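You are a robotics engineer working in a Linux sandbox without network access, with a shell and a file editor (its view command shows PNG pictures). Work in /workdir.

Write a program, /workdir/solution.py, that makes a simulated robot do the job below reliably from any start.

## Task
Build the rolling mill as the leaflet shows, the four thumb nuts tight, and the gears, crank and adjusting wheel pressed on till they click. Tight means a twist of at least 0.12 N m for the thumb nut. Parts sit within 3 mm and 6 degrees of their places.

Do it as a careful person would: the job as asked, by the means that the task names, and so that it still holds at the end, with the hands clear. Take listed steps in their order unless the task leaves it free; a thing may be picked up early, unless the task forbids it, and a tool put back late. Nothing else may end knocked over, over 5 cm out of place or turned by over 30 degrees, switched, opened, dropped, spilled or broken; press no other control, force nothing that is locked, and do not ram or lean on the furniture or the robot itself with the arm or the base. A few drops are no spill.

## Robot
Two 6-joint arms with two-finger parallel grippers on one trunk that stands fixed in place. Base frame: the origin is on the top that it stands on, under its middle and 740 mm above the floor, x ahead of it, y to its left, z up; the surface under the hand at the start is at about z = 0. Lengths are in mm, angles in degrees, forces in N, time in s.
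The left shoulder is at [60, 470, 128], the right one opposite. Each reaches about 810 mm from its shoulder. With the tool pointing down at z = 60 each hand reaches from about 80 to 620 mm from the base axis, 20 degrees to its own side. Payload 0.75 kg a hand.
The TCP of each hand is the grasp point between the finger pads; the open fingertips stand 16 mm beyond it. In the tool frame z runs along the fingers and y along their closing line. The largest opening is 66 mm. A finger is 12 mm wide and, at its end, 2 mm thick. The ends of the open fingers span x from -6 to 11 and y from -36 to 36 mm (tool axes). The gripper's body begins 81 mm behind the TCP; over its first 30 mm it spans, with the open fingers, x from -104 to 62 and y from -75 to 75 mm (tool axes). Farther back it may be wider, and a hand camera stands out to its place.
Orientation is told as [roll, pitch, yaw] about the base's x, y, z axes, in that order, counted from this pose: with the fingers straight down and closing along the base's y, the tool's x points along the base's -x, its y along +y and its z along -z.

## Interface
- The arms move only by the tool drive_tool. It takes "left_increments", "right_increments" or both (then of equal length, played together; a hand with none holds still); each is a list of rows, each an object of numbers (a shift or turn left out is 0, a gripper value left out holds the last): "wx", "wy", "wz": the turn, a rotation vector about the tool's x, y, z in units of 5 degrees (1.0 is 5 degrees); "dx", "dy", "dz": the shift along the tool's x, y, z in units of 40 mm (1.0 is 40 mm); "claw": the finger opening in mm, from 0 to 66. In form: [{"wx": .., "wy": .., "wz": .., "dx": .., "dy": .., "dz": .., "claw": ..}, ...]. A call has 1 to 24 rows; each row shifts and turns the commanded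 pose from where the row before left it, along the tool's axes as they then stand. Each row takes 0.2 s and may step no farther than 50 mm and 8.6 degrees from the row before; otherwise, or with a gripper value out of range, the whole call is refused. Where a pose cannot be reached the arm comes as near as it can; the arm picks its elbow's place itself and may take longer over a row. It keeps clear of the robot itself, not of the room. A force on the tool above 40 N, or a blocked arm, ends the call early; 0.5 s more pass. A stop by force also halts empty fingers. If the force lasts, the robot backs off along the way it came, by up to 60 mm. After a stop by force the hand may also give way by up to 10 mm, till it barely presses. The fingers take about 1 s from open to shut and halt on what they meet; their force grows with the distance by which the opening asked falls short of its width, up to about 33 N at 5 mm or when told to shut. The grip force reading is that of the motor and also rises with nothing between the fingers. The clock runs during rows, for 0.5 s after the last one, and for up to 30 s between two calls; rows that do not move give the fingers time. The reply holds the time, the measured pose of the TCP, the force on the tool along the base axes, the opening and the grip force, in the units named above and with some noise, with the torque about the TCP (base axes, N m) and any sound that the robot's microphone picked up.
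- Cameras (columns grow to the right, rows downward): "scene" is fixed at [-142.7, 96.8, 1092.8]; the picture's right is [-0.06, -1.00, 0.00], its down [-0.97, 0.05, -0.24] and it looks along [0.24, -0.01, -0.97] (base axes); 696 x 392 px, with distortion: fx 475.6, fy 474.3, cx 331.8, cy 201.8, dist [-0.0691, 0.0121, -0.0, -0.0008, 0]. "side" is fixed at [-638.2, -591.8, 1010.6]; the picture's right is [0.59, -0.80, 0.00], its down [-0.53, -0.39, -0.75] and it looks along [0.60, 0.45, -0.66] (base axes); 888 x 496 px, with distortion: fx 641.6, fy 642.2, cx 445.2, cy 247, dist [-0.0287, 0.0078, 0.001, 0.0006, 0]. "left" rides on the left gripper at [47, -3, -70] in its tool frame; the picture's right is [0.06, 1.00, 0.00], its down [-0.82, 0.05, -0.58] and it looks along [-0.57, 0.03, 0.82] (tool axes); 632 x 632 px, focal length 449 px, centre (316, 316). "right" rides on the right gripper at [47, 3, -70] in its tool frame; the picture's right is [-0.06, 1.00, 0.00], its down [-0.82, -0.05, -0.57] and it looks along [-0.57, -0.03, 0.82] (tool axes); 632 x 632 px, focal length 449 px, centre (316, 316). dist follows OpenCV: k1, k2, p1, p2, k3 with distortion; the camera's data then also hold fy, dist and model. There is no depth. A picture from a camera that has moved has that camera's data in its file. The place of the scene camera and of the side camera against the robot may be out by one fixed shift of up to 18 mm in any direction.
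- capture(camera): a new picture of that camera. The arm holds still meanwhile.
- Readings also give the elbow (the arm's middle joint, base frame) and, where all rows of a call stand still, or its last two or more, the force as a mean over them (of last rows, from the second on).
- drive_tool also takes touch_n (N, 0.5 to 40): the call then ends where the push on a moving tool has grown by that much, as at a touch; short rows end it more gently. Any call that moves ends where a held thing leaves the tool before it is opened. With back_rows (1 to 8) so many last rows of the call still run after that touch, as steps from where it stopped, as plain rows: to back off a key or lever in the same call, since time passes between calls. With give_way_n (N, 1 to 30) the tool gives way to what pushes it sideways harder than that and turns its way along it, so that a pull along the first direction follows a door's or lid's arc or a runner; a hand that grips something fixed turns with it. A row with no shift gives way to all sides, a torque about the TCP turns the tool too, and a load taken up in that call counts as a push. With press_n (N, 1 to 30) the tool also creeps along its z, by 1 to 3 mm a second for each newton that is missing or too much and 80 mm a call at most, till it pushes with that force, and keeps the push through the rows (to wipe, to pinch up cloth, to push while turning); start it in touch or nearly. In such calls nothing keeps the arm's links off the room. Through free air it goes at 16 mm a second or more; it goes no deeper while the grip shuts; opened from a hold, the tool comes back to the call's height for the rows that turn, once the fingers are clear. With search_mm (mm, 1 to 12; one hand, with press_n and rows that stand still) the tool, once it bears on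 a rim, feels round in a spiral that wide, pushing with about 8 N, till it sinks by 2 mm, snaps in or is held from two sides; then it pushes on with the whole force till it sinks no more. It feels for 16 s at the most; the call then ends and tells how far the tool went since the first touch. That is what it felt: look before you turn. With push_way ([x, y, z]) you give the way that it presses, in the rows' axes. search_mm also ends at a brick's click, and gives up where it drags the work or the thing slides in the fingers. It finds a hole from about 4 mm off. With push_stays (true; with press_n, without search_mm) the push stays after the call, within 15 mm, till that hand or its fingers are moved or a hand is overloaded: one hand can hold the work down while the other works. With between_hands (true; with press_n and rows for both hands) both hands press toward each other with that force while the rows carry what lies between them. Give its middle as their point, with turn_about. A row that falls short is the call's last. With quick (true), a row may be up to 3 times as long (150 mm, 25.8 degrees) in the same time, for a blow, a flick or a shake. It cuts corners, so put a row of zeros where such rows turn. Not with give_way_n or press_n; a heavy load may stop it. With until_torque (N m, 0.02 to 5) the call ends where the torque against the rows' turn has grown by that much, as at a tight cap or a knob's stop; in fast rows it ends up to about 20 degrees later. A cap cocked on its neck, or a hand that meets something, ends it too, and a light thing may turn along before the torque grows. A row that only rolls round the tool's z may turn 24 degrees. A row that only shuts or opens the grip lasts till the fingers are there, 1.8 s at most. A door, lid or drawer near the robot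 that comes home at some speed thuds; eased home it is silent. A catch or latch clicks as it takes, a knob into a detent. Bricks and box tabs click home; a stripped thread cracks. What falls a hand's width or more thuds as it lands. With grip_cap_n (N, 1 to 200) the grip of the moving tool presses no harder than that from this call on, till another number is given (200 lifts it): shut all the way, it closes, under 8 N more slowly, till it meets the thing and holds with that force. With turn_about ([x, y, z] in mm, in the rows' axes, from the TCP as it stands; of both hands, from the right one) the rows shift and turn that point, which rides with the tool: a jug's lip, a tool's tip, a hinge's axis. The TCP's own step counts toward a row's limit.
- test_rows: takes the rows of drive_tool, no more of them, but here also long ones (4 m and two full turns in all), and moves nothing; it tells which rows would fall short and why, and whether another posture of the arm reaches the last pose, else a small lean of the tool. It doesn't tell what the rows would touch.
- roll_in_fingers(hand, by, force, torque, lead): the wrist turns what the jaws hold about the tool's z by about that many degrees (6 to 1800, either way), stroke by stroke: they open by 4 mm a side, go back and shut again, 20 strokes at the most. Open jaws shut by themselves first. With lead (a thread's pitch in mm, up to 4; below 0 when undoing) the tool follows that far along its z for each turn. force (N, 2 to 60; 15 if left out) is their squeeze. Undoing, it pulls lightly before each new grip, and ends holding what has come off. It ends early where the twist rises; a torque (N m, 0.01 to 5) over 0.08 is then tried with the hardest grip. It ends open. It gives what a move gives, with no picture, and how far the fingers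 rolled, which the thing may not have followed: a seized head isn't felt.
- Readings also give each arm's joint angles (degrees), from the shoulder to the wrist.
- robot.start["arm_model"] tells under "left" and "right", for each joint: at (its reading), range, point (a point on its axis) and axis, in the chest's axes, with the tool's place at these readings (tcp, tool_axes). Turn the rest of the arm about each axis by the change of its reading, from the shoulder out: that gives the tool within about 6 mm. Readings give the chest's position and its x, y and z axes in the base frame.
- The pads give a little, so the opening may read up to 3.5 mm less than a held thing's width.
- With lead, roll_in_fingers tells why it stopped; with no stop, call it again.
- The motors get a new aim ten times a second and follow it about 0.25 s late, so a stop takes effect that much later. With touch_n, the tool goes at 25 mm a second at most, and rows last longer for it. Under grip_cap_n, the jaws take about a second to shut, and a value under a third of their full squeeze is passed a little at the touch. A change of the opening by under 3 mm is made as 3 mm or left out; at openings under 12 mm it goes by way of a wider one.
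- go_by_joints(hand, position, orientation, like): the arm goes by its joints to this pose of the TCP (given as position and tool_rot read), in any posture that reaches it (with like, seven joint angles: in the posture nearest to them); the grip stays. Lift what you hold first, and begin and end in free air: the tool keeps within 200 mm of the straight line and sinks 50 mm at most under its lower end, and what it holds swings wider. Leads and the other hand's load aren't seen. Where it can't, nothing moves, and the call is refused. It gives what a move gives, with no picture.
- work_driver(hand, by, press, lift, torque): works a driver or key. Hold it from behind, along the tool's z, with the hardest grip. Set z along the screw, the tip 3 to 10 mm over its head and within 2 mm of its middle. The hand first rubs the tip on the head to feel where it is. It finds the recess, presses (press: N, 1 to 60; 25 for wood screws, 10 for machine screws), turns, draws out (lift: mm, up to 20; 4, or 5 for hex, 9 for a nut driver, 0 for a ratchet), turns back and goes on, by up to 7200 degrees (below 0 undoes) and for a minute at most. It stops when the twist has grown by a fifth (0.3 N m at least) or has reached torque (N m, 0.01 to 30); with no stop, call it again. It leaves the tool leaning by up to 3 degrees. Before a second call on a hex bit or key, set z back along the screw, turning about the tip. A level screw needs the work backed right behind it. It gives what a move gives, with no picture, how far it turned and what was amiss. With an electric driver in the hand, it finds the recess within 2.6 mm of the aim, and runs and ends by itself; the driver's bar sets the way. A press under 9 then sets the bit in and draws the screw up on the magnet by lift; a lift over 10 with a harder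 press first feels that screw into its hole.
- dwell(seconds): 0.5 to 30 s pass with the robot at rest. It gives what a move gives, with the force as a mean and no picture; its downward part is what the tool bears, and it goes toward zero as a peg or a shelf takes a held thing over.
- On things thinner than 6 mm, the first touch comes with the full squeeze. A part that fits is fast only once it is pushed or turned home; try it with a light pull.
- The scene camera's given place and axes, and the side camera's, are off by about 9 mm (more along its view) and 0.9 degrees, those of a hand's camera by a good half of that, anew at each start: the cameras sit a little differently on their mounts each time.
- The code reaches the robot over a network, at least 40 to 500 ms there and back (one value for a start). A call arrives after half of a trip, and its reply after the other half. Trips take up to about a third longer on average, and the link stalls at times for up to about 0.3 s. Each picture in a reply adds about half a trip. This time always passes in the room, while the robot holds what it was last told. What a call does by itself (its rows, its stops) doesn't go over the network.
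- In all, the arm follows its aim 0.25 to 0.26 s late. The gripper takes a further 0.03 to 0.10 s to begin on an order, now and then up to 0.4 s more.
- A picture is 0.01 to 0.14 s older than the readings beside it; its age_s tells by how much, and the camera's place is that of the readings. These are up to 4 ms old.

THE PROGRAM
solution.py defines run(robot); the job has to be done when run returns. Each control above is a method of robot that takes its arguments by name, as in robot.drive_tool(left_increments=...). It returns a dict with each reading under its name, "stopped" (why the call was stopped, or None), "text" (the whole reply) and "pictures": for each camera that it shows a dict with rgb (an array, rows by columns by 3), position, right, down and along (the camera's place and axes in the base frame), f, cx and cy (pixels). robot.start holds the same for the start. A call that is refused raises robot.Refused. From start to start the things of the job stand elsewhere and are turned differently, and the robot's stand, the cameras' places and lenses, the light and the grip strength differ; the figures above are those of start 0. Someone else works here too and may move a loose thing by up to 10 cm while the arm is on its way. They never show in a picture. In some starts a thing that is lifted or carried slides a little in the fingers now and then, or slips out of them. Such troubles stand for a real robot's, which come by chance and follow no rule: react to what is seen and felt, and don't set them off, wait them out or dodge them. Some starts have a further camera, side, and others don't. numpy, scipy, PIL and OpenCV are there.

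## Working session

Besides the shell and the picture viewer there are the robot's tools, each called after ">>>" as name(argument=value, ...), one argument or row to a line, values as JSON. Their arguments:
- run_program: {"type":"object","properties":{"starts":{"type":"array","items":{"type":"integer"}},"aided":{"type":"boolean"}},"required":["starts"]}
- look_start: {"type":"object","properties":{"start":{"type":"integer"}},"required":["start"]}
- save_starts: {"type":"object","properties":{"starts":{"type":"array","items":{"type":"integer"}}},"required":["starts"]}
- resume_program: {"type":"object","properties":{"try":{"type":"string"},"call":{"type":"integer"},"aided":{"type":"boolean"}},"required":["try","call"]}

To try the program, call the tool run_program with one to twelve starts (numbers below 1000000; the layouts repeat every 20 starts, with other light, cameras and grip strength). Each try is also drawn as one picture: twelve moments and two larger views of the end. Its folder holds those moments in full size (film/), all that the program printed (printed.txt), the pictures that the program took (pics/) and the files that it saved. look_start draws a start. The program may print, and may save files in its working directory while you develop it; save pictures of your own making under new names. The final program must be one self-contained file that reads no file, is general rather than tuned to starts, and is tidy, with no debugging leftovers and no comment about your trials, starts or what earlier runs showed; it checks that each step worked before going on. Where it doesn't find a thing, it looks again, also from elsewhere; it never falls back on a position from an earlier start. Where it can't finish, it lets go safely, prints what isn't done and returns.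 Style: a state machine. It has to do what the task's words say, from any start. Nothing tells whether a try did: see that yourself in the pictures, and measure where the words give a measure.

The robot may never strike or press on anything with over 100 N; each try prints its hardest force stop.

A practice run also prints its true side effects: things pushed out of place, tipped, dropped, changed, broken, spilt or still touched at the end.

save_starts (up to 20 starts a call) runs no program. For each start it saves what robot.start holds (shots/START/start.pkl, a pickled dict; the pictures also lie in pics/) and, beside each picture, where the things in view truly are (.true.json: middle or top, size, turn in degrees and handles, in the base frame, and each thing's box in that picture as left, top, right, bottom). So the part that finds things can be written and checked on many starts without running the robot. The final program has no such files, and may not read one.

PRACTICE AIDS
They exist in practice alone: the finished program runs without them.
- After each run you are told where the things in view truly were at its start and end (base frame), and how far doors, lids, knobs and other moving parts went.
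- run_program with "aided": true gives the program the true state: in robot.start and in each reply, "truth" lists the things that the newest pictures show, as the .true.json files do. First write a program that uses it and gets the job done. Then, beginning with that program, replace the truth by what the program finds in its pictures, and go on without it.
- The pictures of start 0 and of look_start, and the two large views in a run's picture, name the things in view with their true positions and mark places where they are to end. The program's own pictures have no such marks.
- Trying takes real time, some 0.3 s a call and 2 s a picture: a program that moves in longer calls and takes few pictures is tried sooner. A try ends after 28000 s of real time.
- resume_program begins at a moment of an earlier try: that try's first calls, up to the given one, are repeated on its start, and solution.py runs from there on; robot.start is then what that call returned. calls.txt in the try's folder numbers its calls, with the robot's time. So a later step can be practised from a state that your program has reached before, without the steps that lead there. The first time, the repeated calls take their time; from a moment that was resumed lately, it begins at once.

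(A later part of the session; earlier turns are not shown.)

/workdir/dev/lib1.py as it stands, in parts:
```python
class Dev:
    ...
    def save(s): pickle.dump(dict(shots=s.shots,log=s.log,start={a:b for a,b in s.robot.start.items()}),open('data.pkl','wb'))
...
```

>>> run_program(
  starts=[148,149,150,151,152,153,154,155,156,157,158,159],
  aided=false,
)

```text
start 148: the program ran to its end; ended at 2010 s after 1216 calls; force stops 0; side effects: none; picture: runs/040_start148/film.png
truly, at the start (base frame, mm): mill frame middle [173.0, 8.0, 73.0], turned -94.0 degrees; bottom bearing middle [84.0, 275.0, 16.0], turned -80.0 degrees; bottom bearing middle [168.0, 291.0, 16.0], turned -80.0 degrees; spacer bearing middle [94.0, 224.0, 23.0], turned -80.0 degrees; spacer bearing middle [177.0, 240.0, 23.0], turned -80.0 degrees; pressure block middle [103.0, 173.0, 17.0], turned -80.0 degrees; pressure block middle [187.0, 188.0, 17.0], turned -80.0 degrees; plain roller middle [216.0, -234.0, 22.0], turned 3.0 degrees; grooved roller middle [280.0, -222.0, 22.0], turned 3.0 degrees; yoke middle [257.0, 254.0, 22.0], turned -80.0 degrees; thumb nut middle [29.0, -160.0, 13.0], turned -87.0 degrees; thumb nut middle [31.0, -212.0, 13.0], turned -87.0 degrees; thumb nut middle [34.0, -264.0, 13.0], turned -87.0 degrees; thumb nut middle [37.0, -316.0, 13.0], turned -87.0 degrees; gear middle [145.0, -158.0, 13.0], turned -87.0 degrees; gear middle [148.0, -224.0, 13.0], turned -87.0 degrees
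truly, at the end (base frame, mm): mill frame middle [173.0, 9.0, 73.0], turned -94.0 degrees; bottom bearing middle [175.0, 49.0, 60.0], turned -94.0 degrees; bottom bearing middle [170.0, -31.0, 60.0], turned -94.0 degrees; spacer bearing middle [176.0, 49.0, 87.0], turned -94.0 degrees; spacer bearing middle [170.0, -31.0, 87.0], turned -94.0 degrees; pressure block middle [176.0, 49.0, 114.0], turned -94.0 degrees; pressure block middle [170.0, -31.0, 114.0], turned -94.0 degrees; plain roller middle [172.0, -5.0, 70.0], turned -4.0 degrees; grooved roller middle [172.0, 4.0, 103.0], turned -4.0 degrees; yoke middle [173.0, 8.0, 140.0], turned -94.0 degrees; thumb nut middle [197.0, 47.0, 144.0], turned -23.0 degrees; thumb nut middle [154.0, 50.0, 144.0], turned 137.0 degrees; thumb nut middle [148.0, -30.0, 144.0], turned 34.0 degrees; thumb nut middle [192.0, -33.0, 144.0], turned 83.0 degrees; gear middle [169.0, -48.0, 103.0], turned -4.0 degrees; gear middle [169.0, -48.0, 70.0], turned -4.0 degrees
Setback in reach: the thumb nut is not where it was
The rolling mill is built.

start 149: the program ran to its end; ended at 1968 s after 1204 calls; force stops 0; side effects: none; picture: runs/040_start149/film.png
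truly, at the start (base frame, mm): mill frame middle [188.0, 47.0, 73.0], turned -114.0 degrees; bottom bearing middle [59.0, 295.0, 16.0], turned -90.0 degrees; bottom bearing middle [144.0, 296.0, 16.0], turned -90.0 degrees; spacer bearing middle [59.0, 243.0, 23.0], turned -90.0 degrees; spacer bearing middle [144.0, 244.0, 23.0], turned -90.0 degrees; pressure block middle [59.0, 191.0, 17.0], turned -90.0 degrees; pressure block middle [144.0, 192.0, 17.0], turned -90.0 degrees; plain roller middle [204.0, -255.0, 22.0], turned -9.0 degrees; grooved roller middle [270.0, -256.0, 22.0], turned -9.0 degrees; yoke middle [225.0, 244.0, 22.0], turned -90.0 degrees; thumb nut middle [36.0, -145.0, 13.0], turned -99.0 degrees; thumb nut middle [28.0, -196.0, 13.0], turned -99.0 degrees; thumb nut middle [20.0, -247.0, 13.0], turned -99.0 degrees; thumb nut middle [12.0, -299.0, 13.0], turned -99.0 degrees; gear middle [150.0, -166.0, 13.0], turned -99.0 degrees; gear middle [140.0, -232.0, 13.0], turned -99.0 degrees
truly, at the end (base frame, mm): mill frame middle [188.0, 48.0, 73.0], turned -114.0 degrees; bottom bearing middle [204.0, 85.0, 60.0], turned -114.0 degrees; bottom bearing middle [171.0, 12.0, 60.0], turned -114.0 degrees; spacer bearing middle [204.0, 85.0, 87.0], turned -114.0 degrees; spacer bearing middle [171.0, 11.0, 87.0], turned -114.0 degrees; pressure block middle [204.0, 85.0, 114.0], turned -114.0 degrees; pressure block middle [171.0, 12.0, 114.0], turned -114.0 degrees; plain roller middle [182.0, 36.0, 70.0], turned -24.0 degrees; grooved roller middle [185.0, 43.0, 103.0], turned -24.0 degrees; yoke middle [188.0, 48.0, 140.0], turned -114.0 degrees; thumb nut middle [191.0, 3.0, 144.0], turned -19.0 degrees; thumb nut middle [224.0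, 76.0, 144.0], turned 103.0 degrees; thumb nut middle [184.0, 94.0, 144.0], turned 88.0 degrees; thumb nut middle [151.0, 20.0, 144.0], turned 28.0 degrees; gear middle [164.0, -4.0, 103.0], turned 156.0 degrees; gear middle [164.0, -4.0, 70.0], turned -24.0 degrees
The rolling mill is built.

start 150: the program ran to its end; ended at 2296 s after 1387 calls; force stops 0; side effects: none; picture: runs/040_start150/film.png
truly, at the start (base frame, mm): mill frame middle [153.0, 26.0, 73.0], turned -76.0 degrees; bottom bearing middle [67.0, 290.0, 16.0], turned -90.0 degrees; bottom bearing middle [152.0, 290.0, 16.0], turned -90.0 degrees; spacer bearing middle [67.0, 238.0, 23.0], turned -90.0 degrees; spacer bearing middle [152.0, 238.0, 23.0], turned -90.0 degrees; pressure block middle [67.0, 186.0, 17.0], turned -90.0 degrees; pressure block middle [152.0, 186.0, 17.0], turned -90.0 degrees; plain roller middle [197.0, -262.0, 22.0], turned -3.0 degrees; grooved roller middle [262.0, -257.0, 22.0], turned -3.0 degrees; yoke middle [233.0, 238.0, 22.0], turned -90.0 degrees; thumb nut middle [19.0, -168.0, 13.0], turned -93.0 degrees; thumb nut middle [16.0, -220.0, 13.0], turned -93.0 degrees; thumb nut middle [13.0, -272.0, 13.0], turned -93.0 degrees; thumb nut middle [10.0, -324.0, 13.0], turned -93.0 degrees; gear middle [134.0, -179.0, 13.0], turned -93.0 degrees; gear middle [131.0, -245.0, 13.0], turned -93.0 degrees
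truly, at the end (base frame, mm): mill frame middle [153.0, 27.0, 73.0], turned -76.0 degrees; bottom bearing middle [144.0, 66.0, 60.0], turned -76.0 degrees; bottom bearing middle [163.0, -11.0, 60.0], turned -76.0 degrees; spacer bearing middle [144.0, 66.0, 87.0], turned -76.0 degrees; spacer bearing middle [163.0, -12.0, 87.0], turned -76.0 degrees; pressure block middle [163.0, -12.0, 114.0], turned -76.0 degrees; pressure block middle [144.0, 66.0, 114.0], turned -76.0 degrees; plain roller middle [157.0, 14.0, 70.0], turned 14.0 degrees; grooved roller middle [155.0, 22.0, 103.0], turned 14.0 degrees; yoke middle [153.0, 26.0, 140.0], turned -76.0 degrees; thumb nut middle [141.0, -17.0, 144.0], turned -9.0 degrees; thumb nut middle [165.0, 71.0, 144.0], turned -113.0 degrees; thumb nut middle [122.0, 60.0, 144.0], turned -99.0 degrees; thumb nut middle [184.0, -7.0, 144.0], turned 24.0 degrees; gear middle [167.0, -28.0, 70.0], turned -166.0 degrees; gear middle [167.0, -28.0, 103.0], turned 14.0 degrees
Setback in carry: the left arm was stopped: stopped in row 7 (left hand): the held thing left the tool; the commanded pose is now the measured one
Setback in reach: the pressure block is not where it was
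The rolling mill is built.

start 151: the program ran to its end; ended at 4249 s after 1946 calls; force stops 1, the hardest at 41 N; side effects: none; picture: runs/040_start151/film.png
truly, at the start (base frame, mm): mill frame middle [158.0, 21.0, 73.0], turned -69.0 degrees; bottom bearing middle [69.0, 273.0, 16.0], turned -77.0 degrees; bottom bearing middle [152.0, 293.0, 16.0], turned -77.0 degrees; spacer bearing middle [81.0, 223.0, 23.0], turned -77.0 degrees; spacer bearing middle [164.0, 242.0, 23.0], turned -77.0 degrees; pressure block middle [93.0, 172.0, 17.0], turned -77.0 degrees; pressure block middle [176.0, 192.0, 17.0], turned -77.0 degrees; plain roller middle [190.0, -248.0, 22.0], turned 3.0 degrees; grooved roller middle [255.0, -235.0, 22.0], turned 3.0 degrees; yoke middle [243.0, 261.0, 22.0], turned -77.0 degrees; thumb nut middle [3.0, -175.0, 13.0], turned -87.0 degrees; thumb nut middle [6.0, -227.0, 13.0], turned -87.0 degrees; thumb nut middle [9.0, -279.0, 13.0], turned -87.0 degrees; thumb nut middle [12.0, -331.0, 13.0], turned -87.0 degrees; gear middle [119.0, -172.0, 13.0], turned -87.0 degrees; gear middle [123.0, -238.0, 13.0], turned -87.0 degrees
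truly, at the end (base frame, mm): mill frame middle [157.0, 22.0, 73.0], turned -69.0 degrees; bottom bearing middle [172.0, -15.0, 60.0], turned -69.0 degrees; bottom bearing middle [142.0, 60.0, 60.0], turned -69.0 degrees; spacer bearing middle [143.0, 60.0, 87.0], turned -69.0 degrees; spacer bearing middle [172.0, -15.0, 87.0], turned -69.0 degrees; pressure block middle [172.0, -16.0, 114.0], turned -69.0 degrees; pressure block middle [143.0, 60.0, 114.0], turned -69.0 degrees; plain roller middle [162.0, 9.0, 70.0], turned 21.0 degrees; grooved roller middle [159.0, 17.0, 103.0], turned 21.0 degrees; yoke middle [157.0, 21.0, 140.0], turned -69.0 degrees; thumb nut middle [152.0, -23.0, 144.0], turned 23.0 degrees; thumb nut middle [163.0, 67.0, 144.0], turned -62.0 degrees; thumb nut middle [122.0, 51.0, 144.0], turned -31.0 degrees; thumb nut middle [192.0, -7.0, 144.0], turned 59.0 degrees; gear middle [178.0, -31.0, 103.0], turned -159.0 degrees; gear middle [178.0, -31.0, 70.0], turned 24.0 degrees
Setback in carry: the left arm was stopped: stopped in row 5 (left hand): the held thing left the tool; the commanded pose is now the measured one
Setback in align: the mill is not where it was
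Setback in search: the left camera does not find the frame
Setback in gauge: the spacer bearing is held up on its way in
Setback in reach: the spacer bearing is not where it was
Setback in search: something is in the left hand's way
Setback in choose: there is no pressure block within reach
Setback in grasp: the right arm was stopped: stopped in row 3 (right hand): the held thing left the tool; the commanded pose is now the measured one
Setback in align: the crank is not seen in the fingers
Setback in grasp: the right arm was stopped: stopped in row 3 (right hand): the held thing left the tool; the commanded pose is now the measured one
Setback in align: the right arm was stopped: stopped in row 2 (right hand): the force on the tool passed its limit at 41 N (the readings are from after the stop); the commanded pose is now the measured one
Setback in gauge: the crank is not seen in the fingers
Setback in align: the crank is not seen in the fingers
Setback in align: the crank is not seen in the fingers
Setback in carry: the right arm was stopped: stopped in row 6 (right hand): the held thing left the tool; the commanded pose is now the measured one
The rolling mill is built.

start 152: the program ran to its end; ended at 2062 s after 1223 calls; force stops 0; side effects: none; picture: runs/040_start152/film.png
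truly, at the start (base frame, mm): mill frame middle [172.0, 46.0, 73.0], turned -116.0 degrees; bottom bearing middle [67.0, 297.0, 16.0], turned -85.0 degrees; bottom bearing middle [152.0, 304.0, 16.0], turned -85.0 degrees; spacer bearing middle [72.0, 245.0, 23.0], turned -85.0 degrees; spacer bearing middle [156.0, 252.0, 23.0], turned -85.0 degrees; pressure block middle [76.0, 193.0, 17.0], turned -85.0 degrees; pressure block middle [161.0, 200.0, 17.0], turned -85.0 degrees; plain roller middle [186.0, -246.0, 22.0], turned 0.0 degrees; grooved roller middle [251.0, -238.0, 22.0], turned 0.0 degrees; yoke middle [237.0, 259.0, 22.0], turned -85.0 degrees; thumb nut middle [4.0, -162.0, 13.0], turned -90.0 degrees; thumb nut middle [3.0, -214.0, 13.0], turned -90.0 degrees; thumb nut middle [3.0, -266.0, 13.0], turned -90.0 degrees; thumb nut middle [2.0, -318.0, 13.0], turned -90.0 degrees; gear middle [120.0, -166.0, 13.0], turned -90.0 degrees; gear middle [119.0, -232.0, 13.0], turned -90.0 degrees
truly, at the end (base frame, mm): mill frame middle [172.0, 46.0, 73.0], turned -116.0 degrees; bottom bearing middle [190.0, 82.0, 60.0], turned -116.0 degrees; bottom bearing middle [155.0, 10.0, 60.0], turned -116.0 degrees; spacer bearing middle [190.0, 82.0, 87.0], turned -116.0 degrees; spacer bearing middle [155.0, 10.0, 87.0], turned -116.0 degrees; pressure block middle [190.0, 82.0, 114.0], turned -116.0 degrees; pressure block middle [155.0, 10.0, 114.0], turned -116.0 degrees; plain roller middle [167.0, 34.0, 70.0], turned -26.0 degrees; grooved roller middle [170.0, 41.0, 103.0], turned -26.0 degrees; yoke middle [172.0, 46.0, 140.0], turned -116.0 degrees; thumb nut middle [135.0, 20.0, 144.0], turned 27.0 degrees; thumb nut middle [170.0, 92.0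, 144.0], turned 87.0 degrees; thumb nut middle [210.0, 72.0, 144.0], turned 12.0 degrees; thumb nut middle [175.0, 0.0, 144.0], turned 27.0 degrees; gear middle [148.0, -5.0, 70.0], turned 154.0 degrees; gear middle [148.0, -5.0, 103.0], turned -26.0 degrees
Setback in grasp: the right arm was stopped: stopped in row 4 (right hand): the held thing left the tool; the commanded pose is now the measured one
The rolling mill is built.

start 153: the program ran to its end; ended at 3507 s after 1604 calls; force stops 0; side effects: none; picture: runs/040_start153/film.png
truly, at the start (base frame, mm): mill frame middle [202.0, 14.0, 73.0], turned -62.0 degrees; bottom bearing middle [76.0, 276.0, 16.0], turned -84.0 degrees; bottom bearing middle [161.0, 285.0, 16.0], turned -84.0 degrees; spacer bearing middle [82.0, 225.0, 23.0], turned -84.0 degrees; spacer bearing middle [166.0, 233.0, 23.0], turned -84.0 degrees; pressure block middle [87.0, 173.0, 17.0], turned -84.0 degrees; pressure block middle [171.0, 181.0, 17.0], turned -84.0 degrees; plain roller middle [198.0, -233.0, 22.0], turned 1.0 degrees; grooved roller middle [263.0, -224.0, 22.0], turned 1.0 degrees; yoke middle [247.0, 241.0, 22.0], turned -84.0 degrees; thumb nut middle [14.0, -152.0, 13.0], turned -89.0 degrees; thumb nut middle [15.0, -204.0, 13.0], turned -89.0 degrees; thumb nut middle [15.0, -256.0, 13.0], turned -89.0 degrees; thumb nut middle [16.0, -308.0, 13.0], turned -89.0 degrees; gear middle [130.0, -155.0, 13.0], turned -89.0 degrees; gear middle [131.0, -221.0, 13.0], turned -89.0 degrees
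truly, at the end (base frame, mm): mill frame middle [202.0, 14.0, 73.0], turned -63.0 degrees; bottom bearing middle [221.0, -21.0, 60.0], turned -63.0 degrees; bottom bearing middle [184.0, 50.0, 60.0], turned -63.0 degrees; spacer bearing middle [221.0, -21.0, 87.0], turned -63.0 degrees; spacer bearing middle [183.0, 50.0, 87.0], turned -63.0 degrees; pressure block middle [220.0, -21.0, 114.0], turned -63.0 degrees; pressure block middle [183.0, 50.0, 114.0], turned -63.0 degrees; plain roller middle [209.0, 2.0, 70.0], turned 27.0 degrees; grooved roller middle [204.0, 10.0, 103.0], turned 27.0 degrees; yoke middle [202.0, 14.0, 140.0], turned -63.0 degrees; thumb nut middle [240.0, -11.0, 144.0], turned -9.0 degrees; thumb nut middle [203.0, 60.0, 144.0], turned -58.0 degrees; thumb nut middle [164.0, 40.0, 144.0], turned 123.0 degrees; thumb nut middle [201.0, -31.0, 144.0], turned 3.0 degrees; gear middle [228.0, -36.0, 103.0], turned -153.0 degrees; gear middle [229.0, -36.0, 70.0], turned 27.0 degrees
Setback in carry: the left arm was stopped: stopped in row 5 (left hand): the held thing left the tool; the commanded pose is now the measured one
Setback in grasp: the left arm was stopped: stopped in row 3 (left hand): the held thing left the tool; the commanded pose is now the measured one
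Setback in align: the left arm was stopped: stopped in row 4 (left hand): the held thing left the tool; the commanded pose is now the measured one
Setback in grasp: the left arm was stopped: stopped in row 3 (left hand): the held thing left the tool; the commanded pose is now the measured one
Setback in grasp: the left arm was stopped: stopped in row 3 (left hand): the held thing left the tool; the commanded pose is now the measured one
Setback in grasp: the left arm was stopped: stopped in row 3 (left hand): the held thing left the tool; the commanded pose is now the measured one
Setback in grasp: the left arm was stopped: stopped in row 3 (left hand): the held thing left the tool; the commanded pose is now the measured one
Setback in insert: the left arm was stopped: stopped in row 2 (left hand): the held thing left the tool; the commanded pose is now the measured one
Setback in check: the thumb nut is not seen in its place
Setback in check: the thumb nut is not seen in its place
The rolling mill is built.

start 154: the program ran to its end; ended at 2209 s after 1348 calls; force stops 0; side effects: none; picture: runs/040_start154/film.png
truly, at the start (base frame, mm): mill frame middle [189.0, 14.0, 73.0], turned -68.0 degrees; bottom bearing middle [61.0, 280.0, 16.0], turned -76.0 degrees; bottom bearing middle [143.0, 300.0, 16.0], turned -76.0 degrees; spacer bearing middle [73.0, 229.0, 23.0], turned -76.0 degrees; spacer bearing middle [156.0, 250.0, 23.0], turned -76.0 degrees; pressure block middle [86.0, 179.0, 17.0], turned -76.0 degrees; pressure block middle [168.0, 199.0, 17.0], turned -76.0 degrees; plain roller middle [210.0, -232.0, 22.0], turned -2.0 degrees; grooved roller middle [276.0, -226.0, 22.0], turned -2.0 degrees; yoke middle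 [234.0, 269.0, 22.0], turned -76.0 degrees; thumb nut middle [30.0, -143.0, 13.0], turned -92.0 degrees; thumb nut middle [29.0, -195.0, 13.0], turned -92.0 degrees; thumb nut middle [27.0, -247.0, 13.0], turned -92.0 degrees; thumb nut middle [25.0, -299.0, 13.0], turned -92.0 degrees; gear middle [146.0, -151.0, 13.0], turned -92.0 degrees; gear middle [144.0, -217.0, 13.0], turned -92.0 degrees
truly, at the end (base frame, mm): mill frame middle [188.0, 14.0, 73.0], turned -68.0 degrees; bottom bearing middle [174.0, 52.0, 60.0], turned -68.0 degrees; bottom bearing middle [203.0, -23.0, 60.0], turned 112.0 degrees; spacer bearing middle [173.0, 52.0, 87.0], turned -68.0 degrees; spacer bearing middle [203.0, -23.0, 87.0], turned -68.0 degrees; pressure block middle [173.0, 52.0, 114.0], turned -68.0 degrees; pressure block middle [203.0, -23.0, 114.0], turned -68.0 degrees; plain roller middle [193.0, 2.0, 70.0], turned 22.0 degrees; grooved roller middle [190.0, 10.0, 103.0], turned 22.0 degrees; yoke middle [188.0, 14.0, 140.0], turned -69.0 degrees; thumb nut middle [183.0, -31.0, 144.0], turned -26.0 degrees; thumb nut middle [153.0, 44.0, 144.0], turned -80.0 degrees; thumb nut middle [194.0, 60.0, 144.0], turned -104.0 degrees; thumb nut middle [224.0, -15.0, 144.0], turned 14.0 degrees; gear middle [209.0, -38.0, 103.0], turned -159.0 degrees; gear middle [209.0, -38.0, 70.0], turned 22.0 degrees
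Setback in carry: the left arm was stopped: stopped in row 5 (left hand): the held thing left the tool; the commanded pose is now the measured one
Setback in reach: the bottom bearing is not where it was
Setback in gauge: the pressure block is held up on its way in
The rolling mill is built.

start 155: the program ran to its end; ended at 2587 s after 502 calls; force stops 0; side effects: none; picture: runs/040_start155/film.png
truly, at the start (base frame, mm): mill frame middle [134.0, 11.0, 73.0], turned -88.0 degrees; bottom bearing middle [58.0, 293.0, 16.0], turned -87.0 degrees; bottom bearing middle [143.0, 297.0, 16.0], turned -87.0 degrees; spacer bearing middle [61.0, 241.0, 23.0], turned -87.0 degrees; spacer bearing middle [146.0, 245.0, 23.0], turned -87.0 degrees; pressure block middle [63.0, 189.0, 17.0], turned -87.0 degrees; pressure block middle [148.0, 193.0, 17.0], turned -87.0 degrees; plain roller middle [191.0, -231.0, 22.0], turned 6.0 degrees; grooved roller middle [255.0, -217.0, 22.0], turned 6.0 degrees; yoke middle [227.0, 249.0, 22.0], turned -87.0 degrees; thumb nut middle [1.0, -166.0, 13.0], turned -84.0 degrees; thumb nut middle [6.0, -218.0, 13.0], turned -84.0 degrees; thumb nut middle [11.0, -270.0, 13.0], turned -84.0 degrees; thumb nut middle [16.0, -322.0, 13.0], turned -84.0 degrees; gear middle [117.0, -159.0, 13.0], turned -84.0 degrees; gear middle [124.0, -225.0, 13.0], turned -84.0 degrees
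truly, at the end (base frame, mm): mill frame middle [134.0, 11.0, 73.0], turned -88.0 degrees; bottom bearing middle [69.0, 235.0, 49.0], turned -87.0 degrees; bottom bearing middle [136.0, -29.0, 60.0], turned -87.0 degrees; spacer bearing middle [61.0, 241.0, 23.0], turned -88.0 degrees; spacer bearing middle [146.0, 245.0, 23.0], turned -87.0 degrees; pressure block middle [63.0, 189.0, 17.0], turned -87.0 degrees; pressure block middle [148.0, 193.0, 17.0], turned -87.0 degrees; plain roller middle [191.0, -231.0, 22.0], turned 6.0 degrees; grooved roller middle [255.0, -217.0, 22.0], turned 6.0 degrees; yoke middle [227.0, 249.0, 22.0], turned -87.0 degrees; thumb nut middle [1.0, -166.0, 13.0], turned -84.0 degrees; thumb nut middle [6.0, -218.0, 13.0], turned -84.0 degrees; thumb nut middle [11.0, -270.0, 13.0], turned -84.0 degrees; thumb nut middle [16.0, -322.0, 13.0], turned -84.0 degrees; gear middle [117.0, -159.0, 13.0], turned -84.0 degrees; gear middle [124.0, -225.0, 13.0], turned -84.0 degrees
Setback in carry: the left arm was stopped: stopped in row 6 (left hand): the held thing left the tool; the commanded pose is now the measured one
Setback in choose: there is no bottom bearing within reach
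Setback in choose: there is no bottom bearing within reach
Setback in choose: there is no bottom bearing within reach
Setback in choose: there is no bottom bearing within reach
Setback in choose: there is no bottom bearing within reach
Setback in choose: there is no bottom bearing within reach
Setback in choose: there is no bottom bearing within reach
Setback in choose: there is no bottom bearing within reach
Not done: bottom bearing, plain roller, spacer bearing, spacer bearing, grooved roller, pressure block, pressure block, yoke, thumb nut, thumb nut, thumb nut, thumb nut, gear, gear, crank, adjusting wheel

start 156: the program ran to its end; ended at 2113 s after 1300 calls; force stops 0; side effects: none; picture: runs/040_start156/film.png
truly, at the start (base frame, mm): mill frame middle [180.0, -2.0, 73.0], turned -64.0 degrees; bottom bearing middle [74.0, 279.0, 16.0], turned -91.0 degrees; bottom bearing middle [159.0, 278.0, 16.0], turned -91.0 degrees; spacer bearing middle [73.0, 227.0, 23.0], turned -91.0 degrees; spacer bearing middle [158.0, 226.0, 23.0], turned -91.0 degrees; pressure block middle [73.0, 175.0, 17.0], turned -91.0 degrees; pressure block middle [158.0, 174.0, 17.0], turned -91.0 degrees; plain roller middle [212.0, -231.0, 22.0], turned 2.0 degrees; grooved roller middle [277.0, -221.0, 22.0], turned 2.0 degrees; yoke middle [239.0, 225.0, 22.0], turned -91.0 degrees; thumb nut middle [27.0, -154.0, 13.0], turned -88.0 degrees; thumb nut middle [28.0, -206.0, 13.0], turned -88.0 degrees; thumb nut middle [30.0, -258.0, 13.0], turned -88.0 degrees; thumb nut middle [31.0, -310.0, 13.0], turned -88.0 degrees; gear middle [143.0, -154.0, 13.0], turned -88.0 degrees; gear middle [145.0, -220.0, 13.0], turned -88.0 degrees
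truly, at the end (base frame, mm): mill frame middle [179.0, -2.0, 73.0], turned -64.0 degrees; bottom bearing middle [196.0, -39.0, 60.0], turned -64.0 degrees; bottom bearing middle [162.0, 34.0, 60.0], turned -64.0 degrees; spacer bearing middle [162.0, 34.0, 87.0], turned -64.0 degrees; spacer bearing middle [197.0, -39.0, 87.0], turned -64.0 degrees; pressure block middle [197.0, -38.0, 114.0], turned -64.0 degrees; pressure block middle [162.0, 34.0, 114.0], turned -64.0 degrees; plain roller middle [185.0, -15.0, 70.0], turned 26.0 degrees; grooved roller middle [181.0, -7.0, 103.0], turned 26.0 degrees; yoke middle [179.0, -3.0, 140.0], turned -64.0 degrees; thumb nut middle [177.0, -48.0, 144.0], turned 22.0 degrees; thumb nut middle [142.0, 24.0, 144.0], turned -42.0 degrees; thumb nut middle [182.0, 43.0, 144.0], turned -85.0 degrees; thumb nut middle [216.0, -29.0, 144.0], turned 10.0 degrees; gear middle [204.0, -53.0, 103.0], turned 25.0 degrees; gear middle [204.0, -53.0, 70.0], turned 26.0 degrees
The rolling mill is built.

start 157: the program ran to its end; ended at 1913 s after 1240 calls; force stops 0; side effects: none; picture: runs/040_start157/film.png
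truly, at the start (base frame, mm): mill frame middle [141.0, 29.0, 73.0], turned -95.0 degrees; bottom bearing middle [98.0, 302.0, 16.0], turned -94.0 degrees; bottom bearing middle [182.0, 296.0, 16.0], turned -94.0 degrees; spacer bearing middle [94.0, 250.0, 23.0], turned -94.0 degrees; spacer bearing middle [179.0, 244.0, 23.0], turned -94.0 degrees; pressure block middle [90.0, 198.0, 17.0], turned -94.0 degrees; pressure block middle [175.0, 192.0, 17.0], turned -94.0 degrees; plain roller middle [206.0, -224.0, 22.0], turned 3.0 degrees; grooved roller middle [270.0, -212.0, 22.0], turned 3.0 degrees; yoke middle [260.0, 238.0, 22.0], turned -94.0 degrees; thumb nut middle [19.0, -151.0, 13.0], turned -87.0 degrees; thumb nut middle [22.0, -203.0, 13.0], turned -87.0 degrees; thumb nut middle [24.0, -255.0, 13.0], turned -87.0 degrees; thumb nut middle [27.0, -307.0, 13.0], turned -87.0 degrees; gear middle [135.0, -149.0, 13.0], turned -87.0 degrees; gear middle [138.0, -215.0, 13.0], turned -87.0 degrees
truly, at the end (base frame, mm): mill frame middle [141.0, 29.0, 73.0], turned -95.0 degrees; bottom bearing middle [145.0, 70.0, 60.0], turned -95.0 degrees; bottom bearing middle [138.0, -11.0, 60.0], turned -95.0 degrees; spacer bearing middle [145.0, 70.0, 87.0], turned -95.0 degrees; spacer bearing middle [138.0, -11.0, 87.0], turned -95.0 degrees; pressure block middle [145.0, 70.0, 114.0], turned -95.0 degrees; pressure block middle [138.0, -11.0, 114.0], turned -95.0 degrees; plain roller middle [140.0, 16.0, 70.0], turned -5.0 degrees; grooved roller middle [141.0, 24.0, 103.0], turned -5.0 degrees; yoke middle [141.0, 29.0, 140.0], turned -95.0 degrees; thumb nut middle [123.0, 71.0, 144.0], turned -45.0 degrees; thumb nut middle [167.0, 67.0, 144.0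], turned -73.0 degrees; thumb nut middle [116.0, -8.0, 144.0], turned -73.0 degrees; thumb nut middle [160.0, -12.0, 144.0], turned 18.0 degrees; gear middle [137.0, -27.0, 103.0], turned -5.0 degrees; gear middle [136.0, -27.0, 70.0], turned -5.0 degrees
The rolling mill is built.

start 158: the program ran to its end; ended at 2024 s after 1216 calls; force stops 0; side effects: none; picture: runs/040_start158/film.png
truly, at the start (base frame, mm): mill frame middle [202.0, 39.0, 73.0], turned -115.0 degrees; bottom bearing middle [60.0, 303.0, 16.0], turned -94.0 degrees; bottom bearing middle [145.0, 297.0, 16.0], turned -94.0 degrees; spacer bearing middle [57.0, 251.0, 23.0], turned -94.0 degrees; spacer bearing middle [141.0, 245.0, 23.0], turned -94.0 degrees; pressure block middle [53.0, 199.0, 17.0], turned -94.0 degrees; pressure block middle [138.0, 193.0, 17.0], turned -94.0 degrees; plain roller middle [197.0, -234.0, 22.0], turned 3.0 degrees; grooved roller middle [261.0, -222.0, 22.0], turned 3.0 degrees; yoke middle [222.0, 240.0, 22.0], turned -94.0 degrees; thumb nut middle [10.0, -160.0, 13.0], turned -87.0 degrees; thumb nut middle [12.0, -212.0, 13.0], turned -87.0 degrees; thumb nut middle [15.0, -264.0, 13.0], turned -87.0 degrees; thumb nut middle [18.0, -316.0, 13.0], turned -87.0 degrees; gear middle [126.0, -158.0, 13.0], turned -87.0 degrees; gear middle [129.0, -224.0, 13.0], turned -87.0 degrees
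truly, at the end (base frame, mm): mill frame middle [202.0, 39.0, 73.0], turned -115.0 degrees; bottom bearing middle [219.0, 75.0, 60.0], turned -115.0 degrees; bottom bearing middle [185.0, 2.0, 60.0], turned -115.0 degrees; spacer bearing middle [219.0, 75.0, 87.0], turned -115.0 degrees; spacer bearing middle [185.0, 2.0, 87.0], turned -115.0 degrees; pressure block middle [219.0, 75.0, 114.0], turned -115.0 degrees; pressure block middle [185.0, 2.0, 114.0], turned -115.0 degrees; plain roller middle [196.0, 27.0, 70.0], turned -25.0 degrees; grooved roller middle [200.0, 34.0, 103.0], turned -25.0 degrees; yoke middle [202.0, 38.0, 140.0], turned -115.0 degrees; thumb nut middle [165.0, 12.0, 144.0], turned 18.0 degrees; thumb nut middle [239.0, 66.0, 144.0], turned 100.0 degrees; thumb nut middle [199.0, 84.0, 144.0], turned 87.0 degrees; thumb nut middle [205.0, -7.0, 144.0], turned 29.0 degrees; gear middle [178.0, -13.0, 70.0], turned 155.0 degrees; gear middle [178.0, -13.0, 103.0], turned 155.0 degrees
The rolling mill is built.

start 159: the program ran to its end; ended at 2930 s after 1571 calls; force stops 0; side effects: none; picture: runs/040_start159/film.png
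truly, at the start (base frame, mm): mill frame middle [187.0, 10.0, 73.0], turned -79.0 degrees; bottom bearing middle [56.0, 285.0, 16.0], turned -78.0 degrees; bottom bearing middle [139.0, 303.0, 16.0], turned -78.0 degrees; spacer bearing middle [67.0, 234.0, 23.0], turned -78.0 degrees; spacer bearing middle [150.0, 252.0, 23.0], turned -78.0 degrees; pressure block middle [78.0, 184.0, 17.0], turned -78.0 degrees; pressure block middle [161.0, 201.0, 17.0], turned -78.0 degrees; plain roller middle [207.0, -243.0, 22.0], turned 2.0 degrees; grooved roller middle [271.0, -232.0, 22.0], turned 2.0 degrees; yoke middle [229.0, 269.0, 22.0], turned -78.0 degrees; thumb nut middle [21.0, -165.0, 13.0], turned -88.0 degrees; thumb nut middle [23.0, -217.0, 13.0], turned -88.0 degrees; thumb nut middle [25.0, -269.0, 13.0], turned -88.0 degrees; thumb nut middle [26.0, -321.0, 13.0], turned -88.0 degrees; gear middle [138.0, -166.0, 13.0], turned -88.0 degrees; gear middle [140.0, -232.0, 13.0], turned -88.0 degrees
truly, at the end (base frame, mm): mill frame middle [187.0, 10.0, 73.0], turned -80.0 degrees; bottom bearing middle [180.0, 50.0, 60.0], turned -80.0 degrees; bottom bearing middle [195.0, -30.0, 60.0], turned -80.0 degrees; spacer bearing middle [180.0, 50.0, 87.0], turned -80.0 degrees; spacer bearing middle [195.0, -30.0, 87.0], turned -80.0 degrees; pressure block middle [180.0, 50.0, 114.0], turned -80.0 degrees; pressure block middle [195.0, -30.0, 114.0], turned -80.0 degrees; plain roller middle [190.0, -4.0, 70.0], turned 10.0 degrees; grooved roller middle [188.0, 5.0, 103.0], turned 10.0 degrees; yoke middle [187.0, 9.0, 140.0], turned -80.0 degrees; thumb nut middle [158.0, 45.0, 144.0], turned -163.0 degrees; thumb nut middle [202.0, 53.0, 144.0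], turned -67.0 degrees; thumb nut middle [173.0, -34.0, 144.0], turned -11.0 degrees; thumb nut middle [216.0, -26.0, 144.0], turned -165.0 degrees; gear middle [198.0, -46.0, 103.0], turned -170.0 degrees; gear middle [198.0, -46.0, 70.0], turned -170.0 degrees
Setback in check: the thumb nut is not seen in its place
Setback in reach: the left arm finds no free way
Setback in reach: the left arm finds no free way
Setback in reach: the right arm was stopped: out of reach
Setback in reach: the right arm was stopped: out of reach
Setback in align: the right arm was stopped: stopped in row 4 (right hand): the held thing left the tool; the commanded pose is now the measured one
Setback in grasp: the right arm was stopped: stopped in row 4 (right hand): the held thing left the tool; the commanded pose is now the measured one
Setback in grasp: the right arm was stopped: stopped in row 3 (right hand): the held thing left the tool; the commanded pose is now the measured one
The rolling mill is built.
```

```bash
cd /workdir && cmp solution.py solution_final.py && ls runs/040_start151 runs/040_start151/film | head -40 && python3 -c "
from PIL import Image
print(Image.open('runs/040_start151/film.png').size)"
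```

```text
runs/040_start151:
calls.txt
film
film.png
pics
printed.txt
solution.py

runs/040_start151/film:
00_0s.png
01_113s.png
02_182s.png
03_363s.png
04_754s.png
05_1039s.png
06_1459s.png
07_1839s.png
08_2520s.png
09_3448s.png
10_3831s.png
11_4249s.png
(1280, 1000)
```

View /workdir/runs/040_start151/film.png

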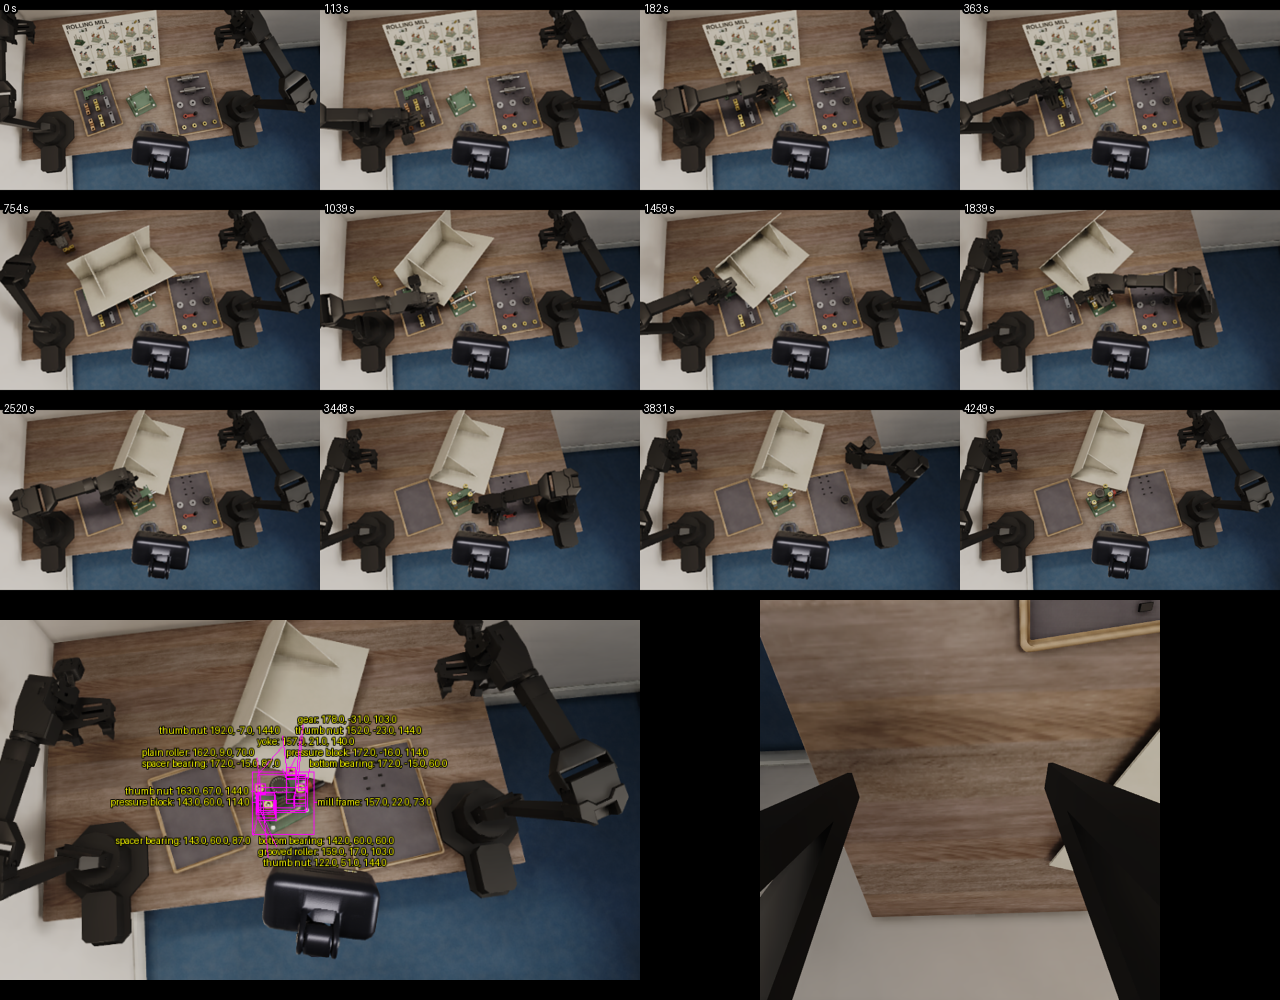

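```bash
cd /workdir && python3 - <<'EOF'
import glob
from PIL import Image, ImageDraw
W,H=640,360
im=Image.new('RGB',(3*W,4*H))
for i,s in enumerate(range(148,160)):
    f=sorted(glob.glob(f'runs/040_start{s}/film/*.png'))[-1]
    t=Image.open(f).convert('RGB').resize((W,H),Image.LANCZOS).point(lambda v:int(255*(v/255)**0.75))
    d=ImageDraw.Draw(t); d.rectangle((0,0,40,14),fill=0); d.text((4,2),str(s),fill=(255,255,0))
    im.paste(t,(i%3*W,i//3*H))
im.save('/tmp/ends.png')
EOF
```

```text
(no output)
```

View /tmp/ends.png

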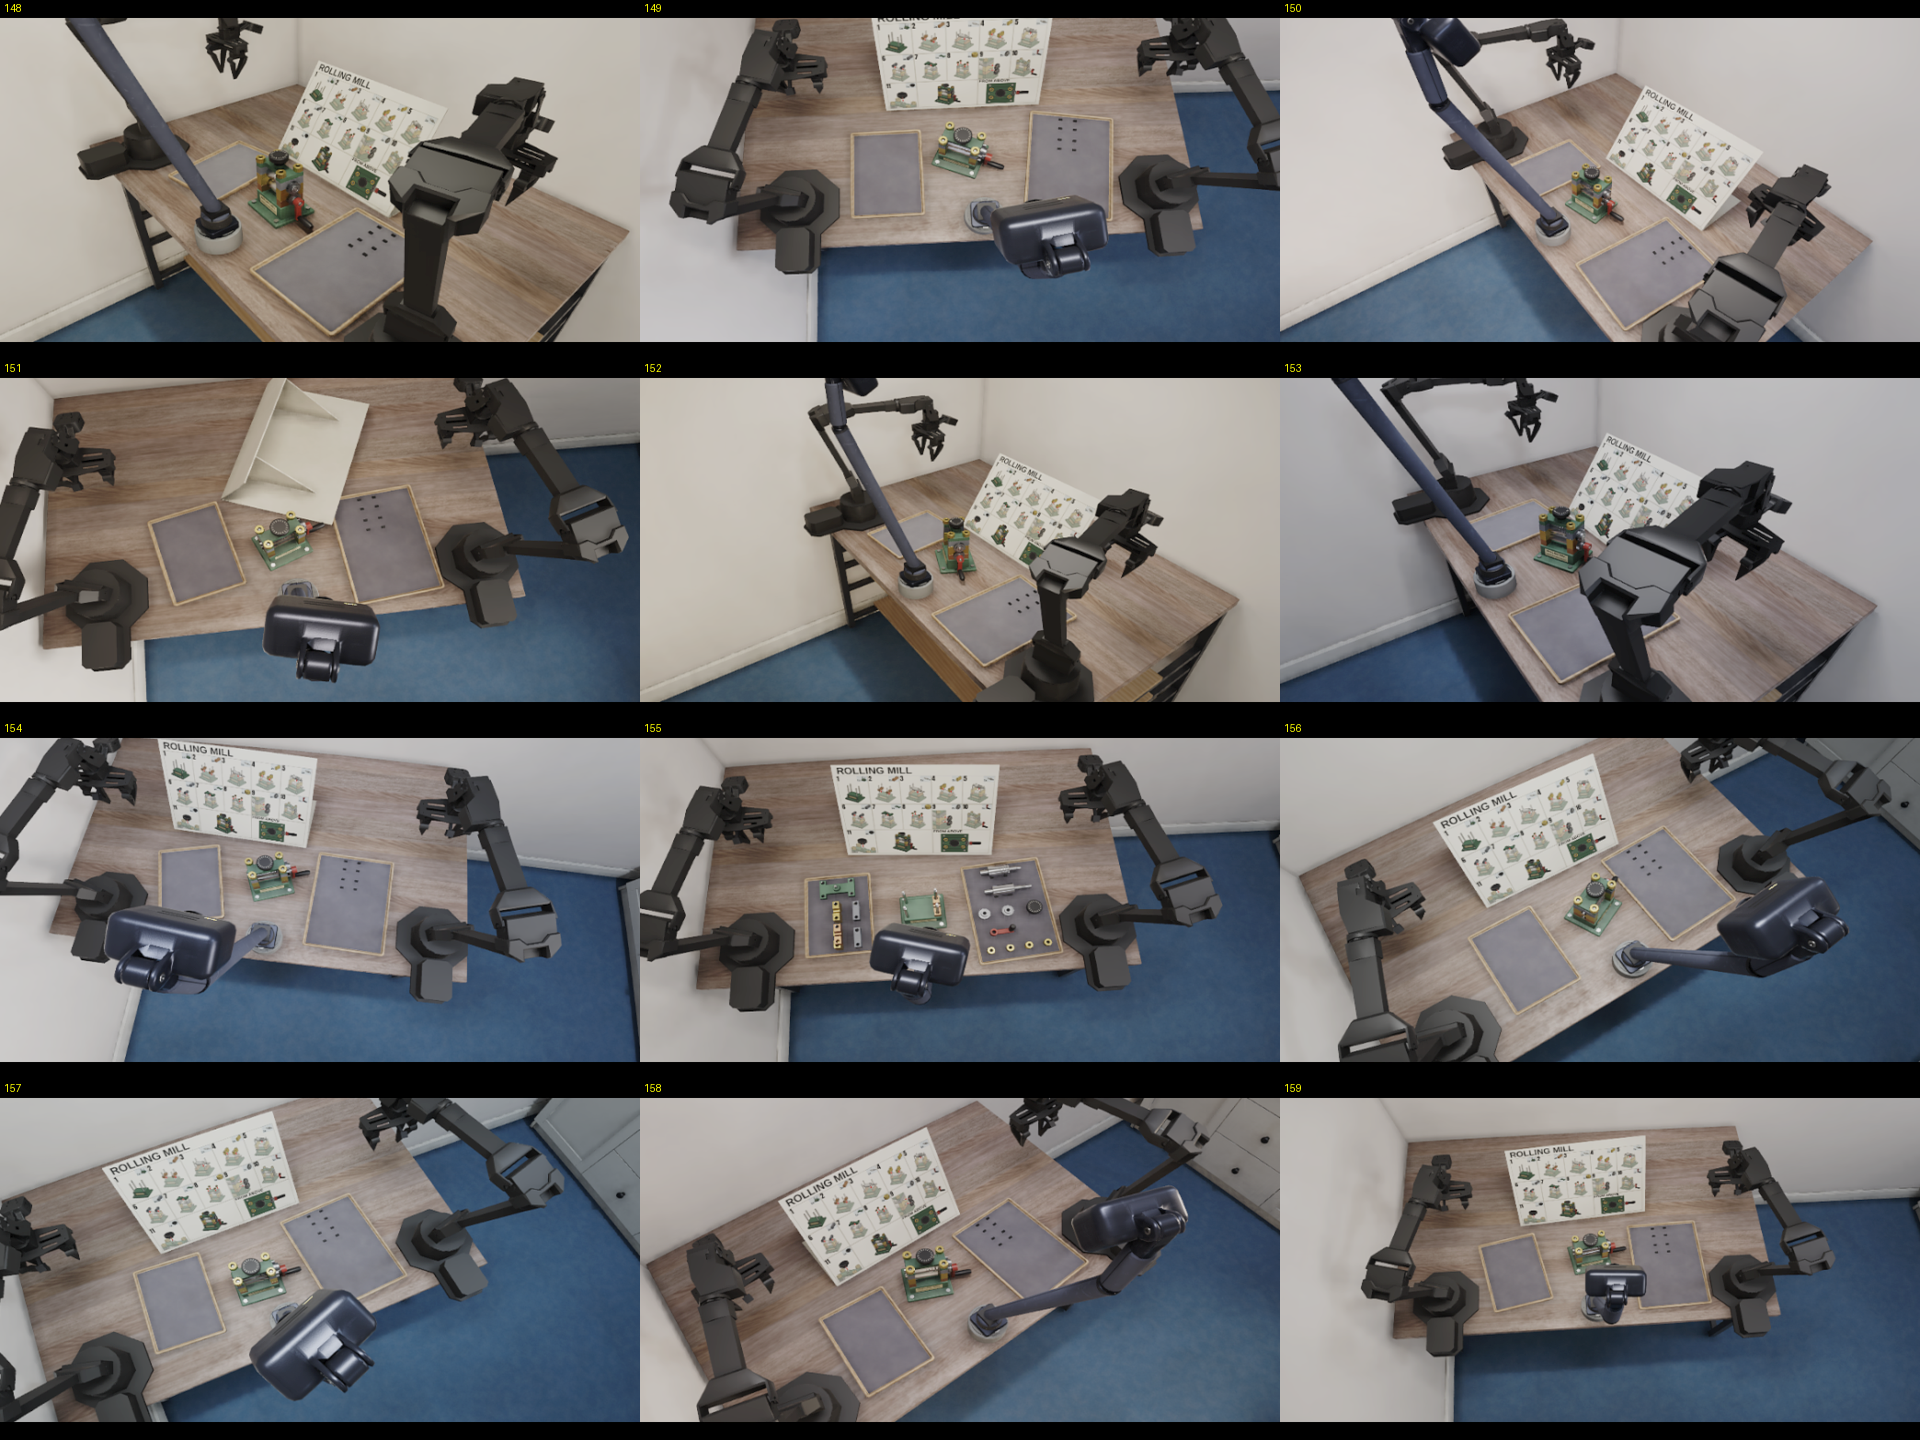

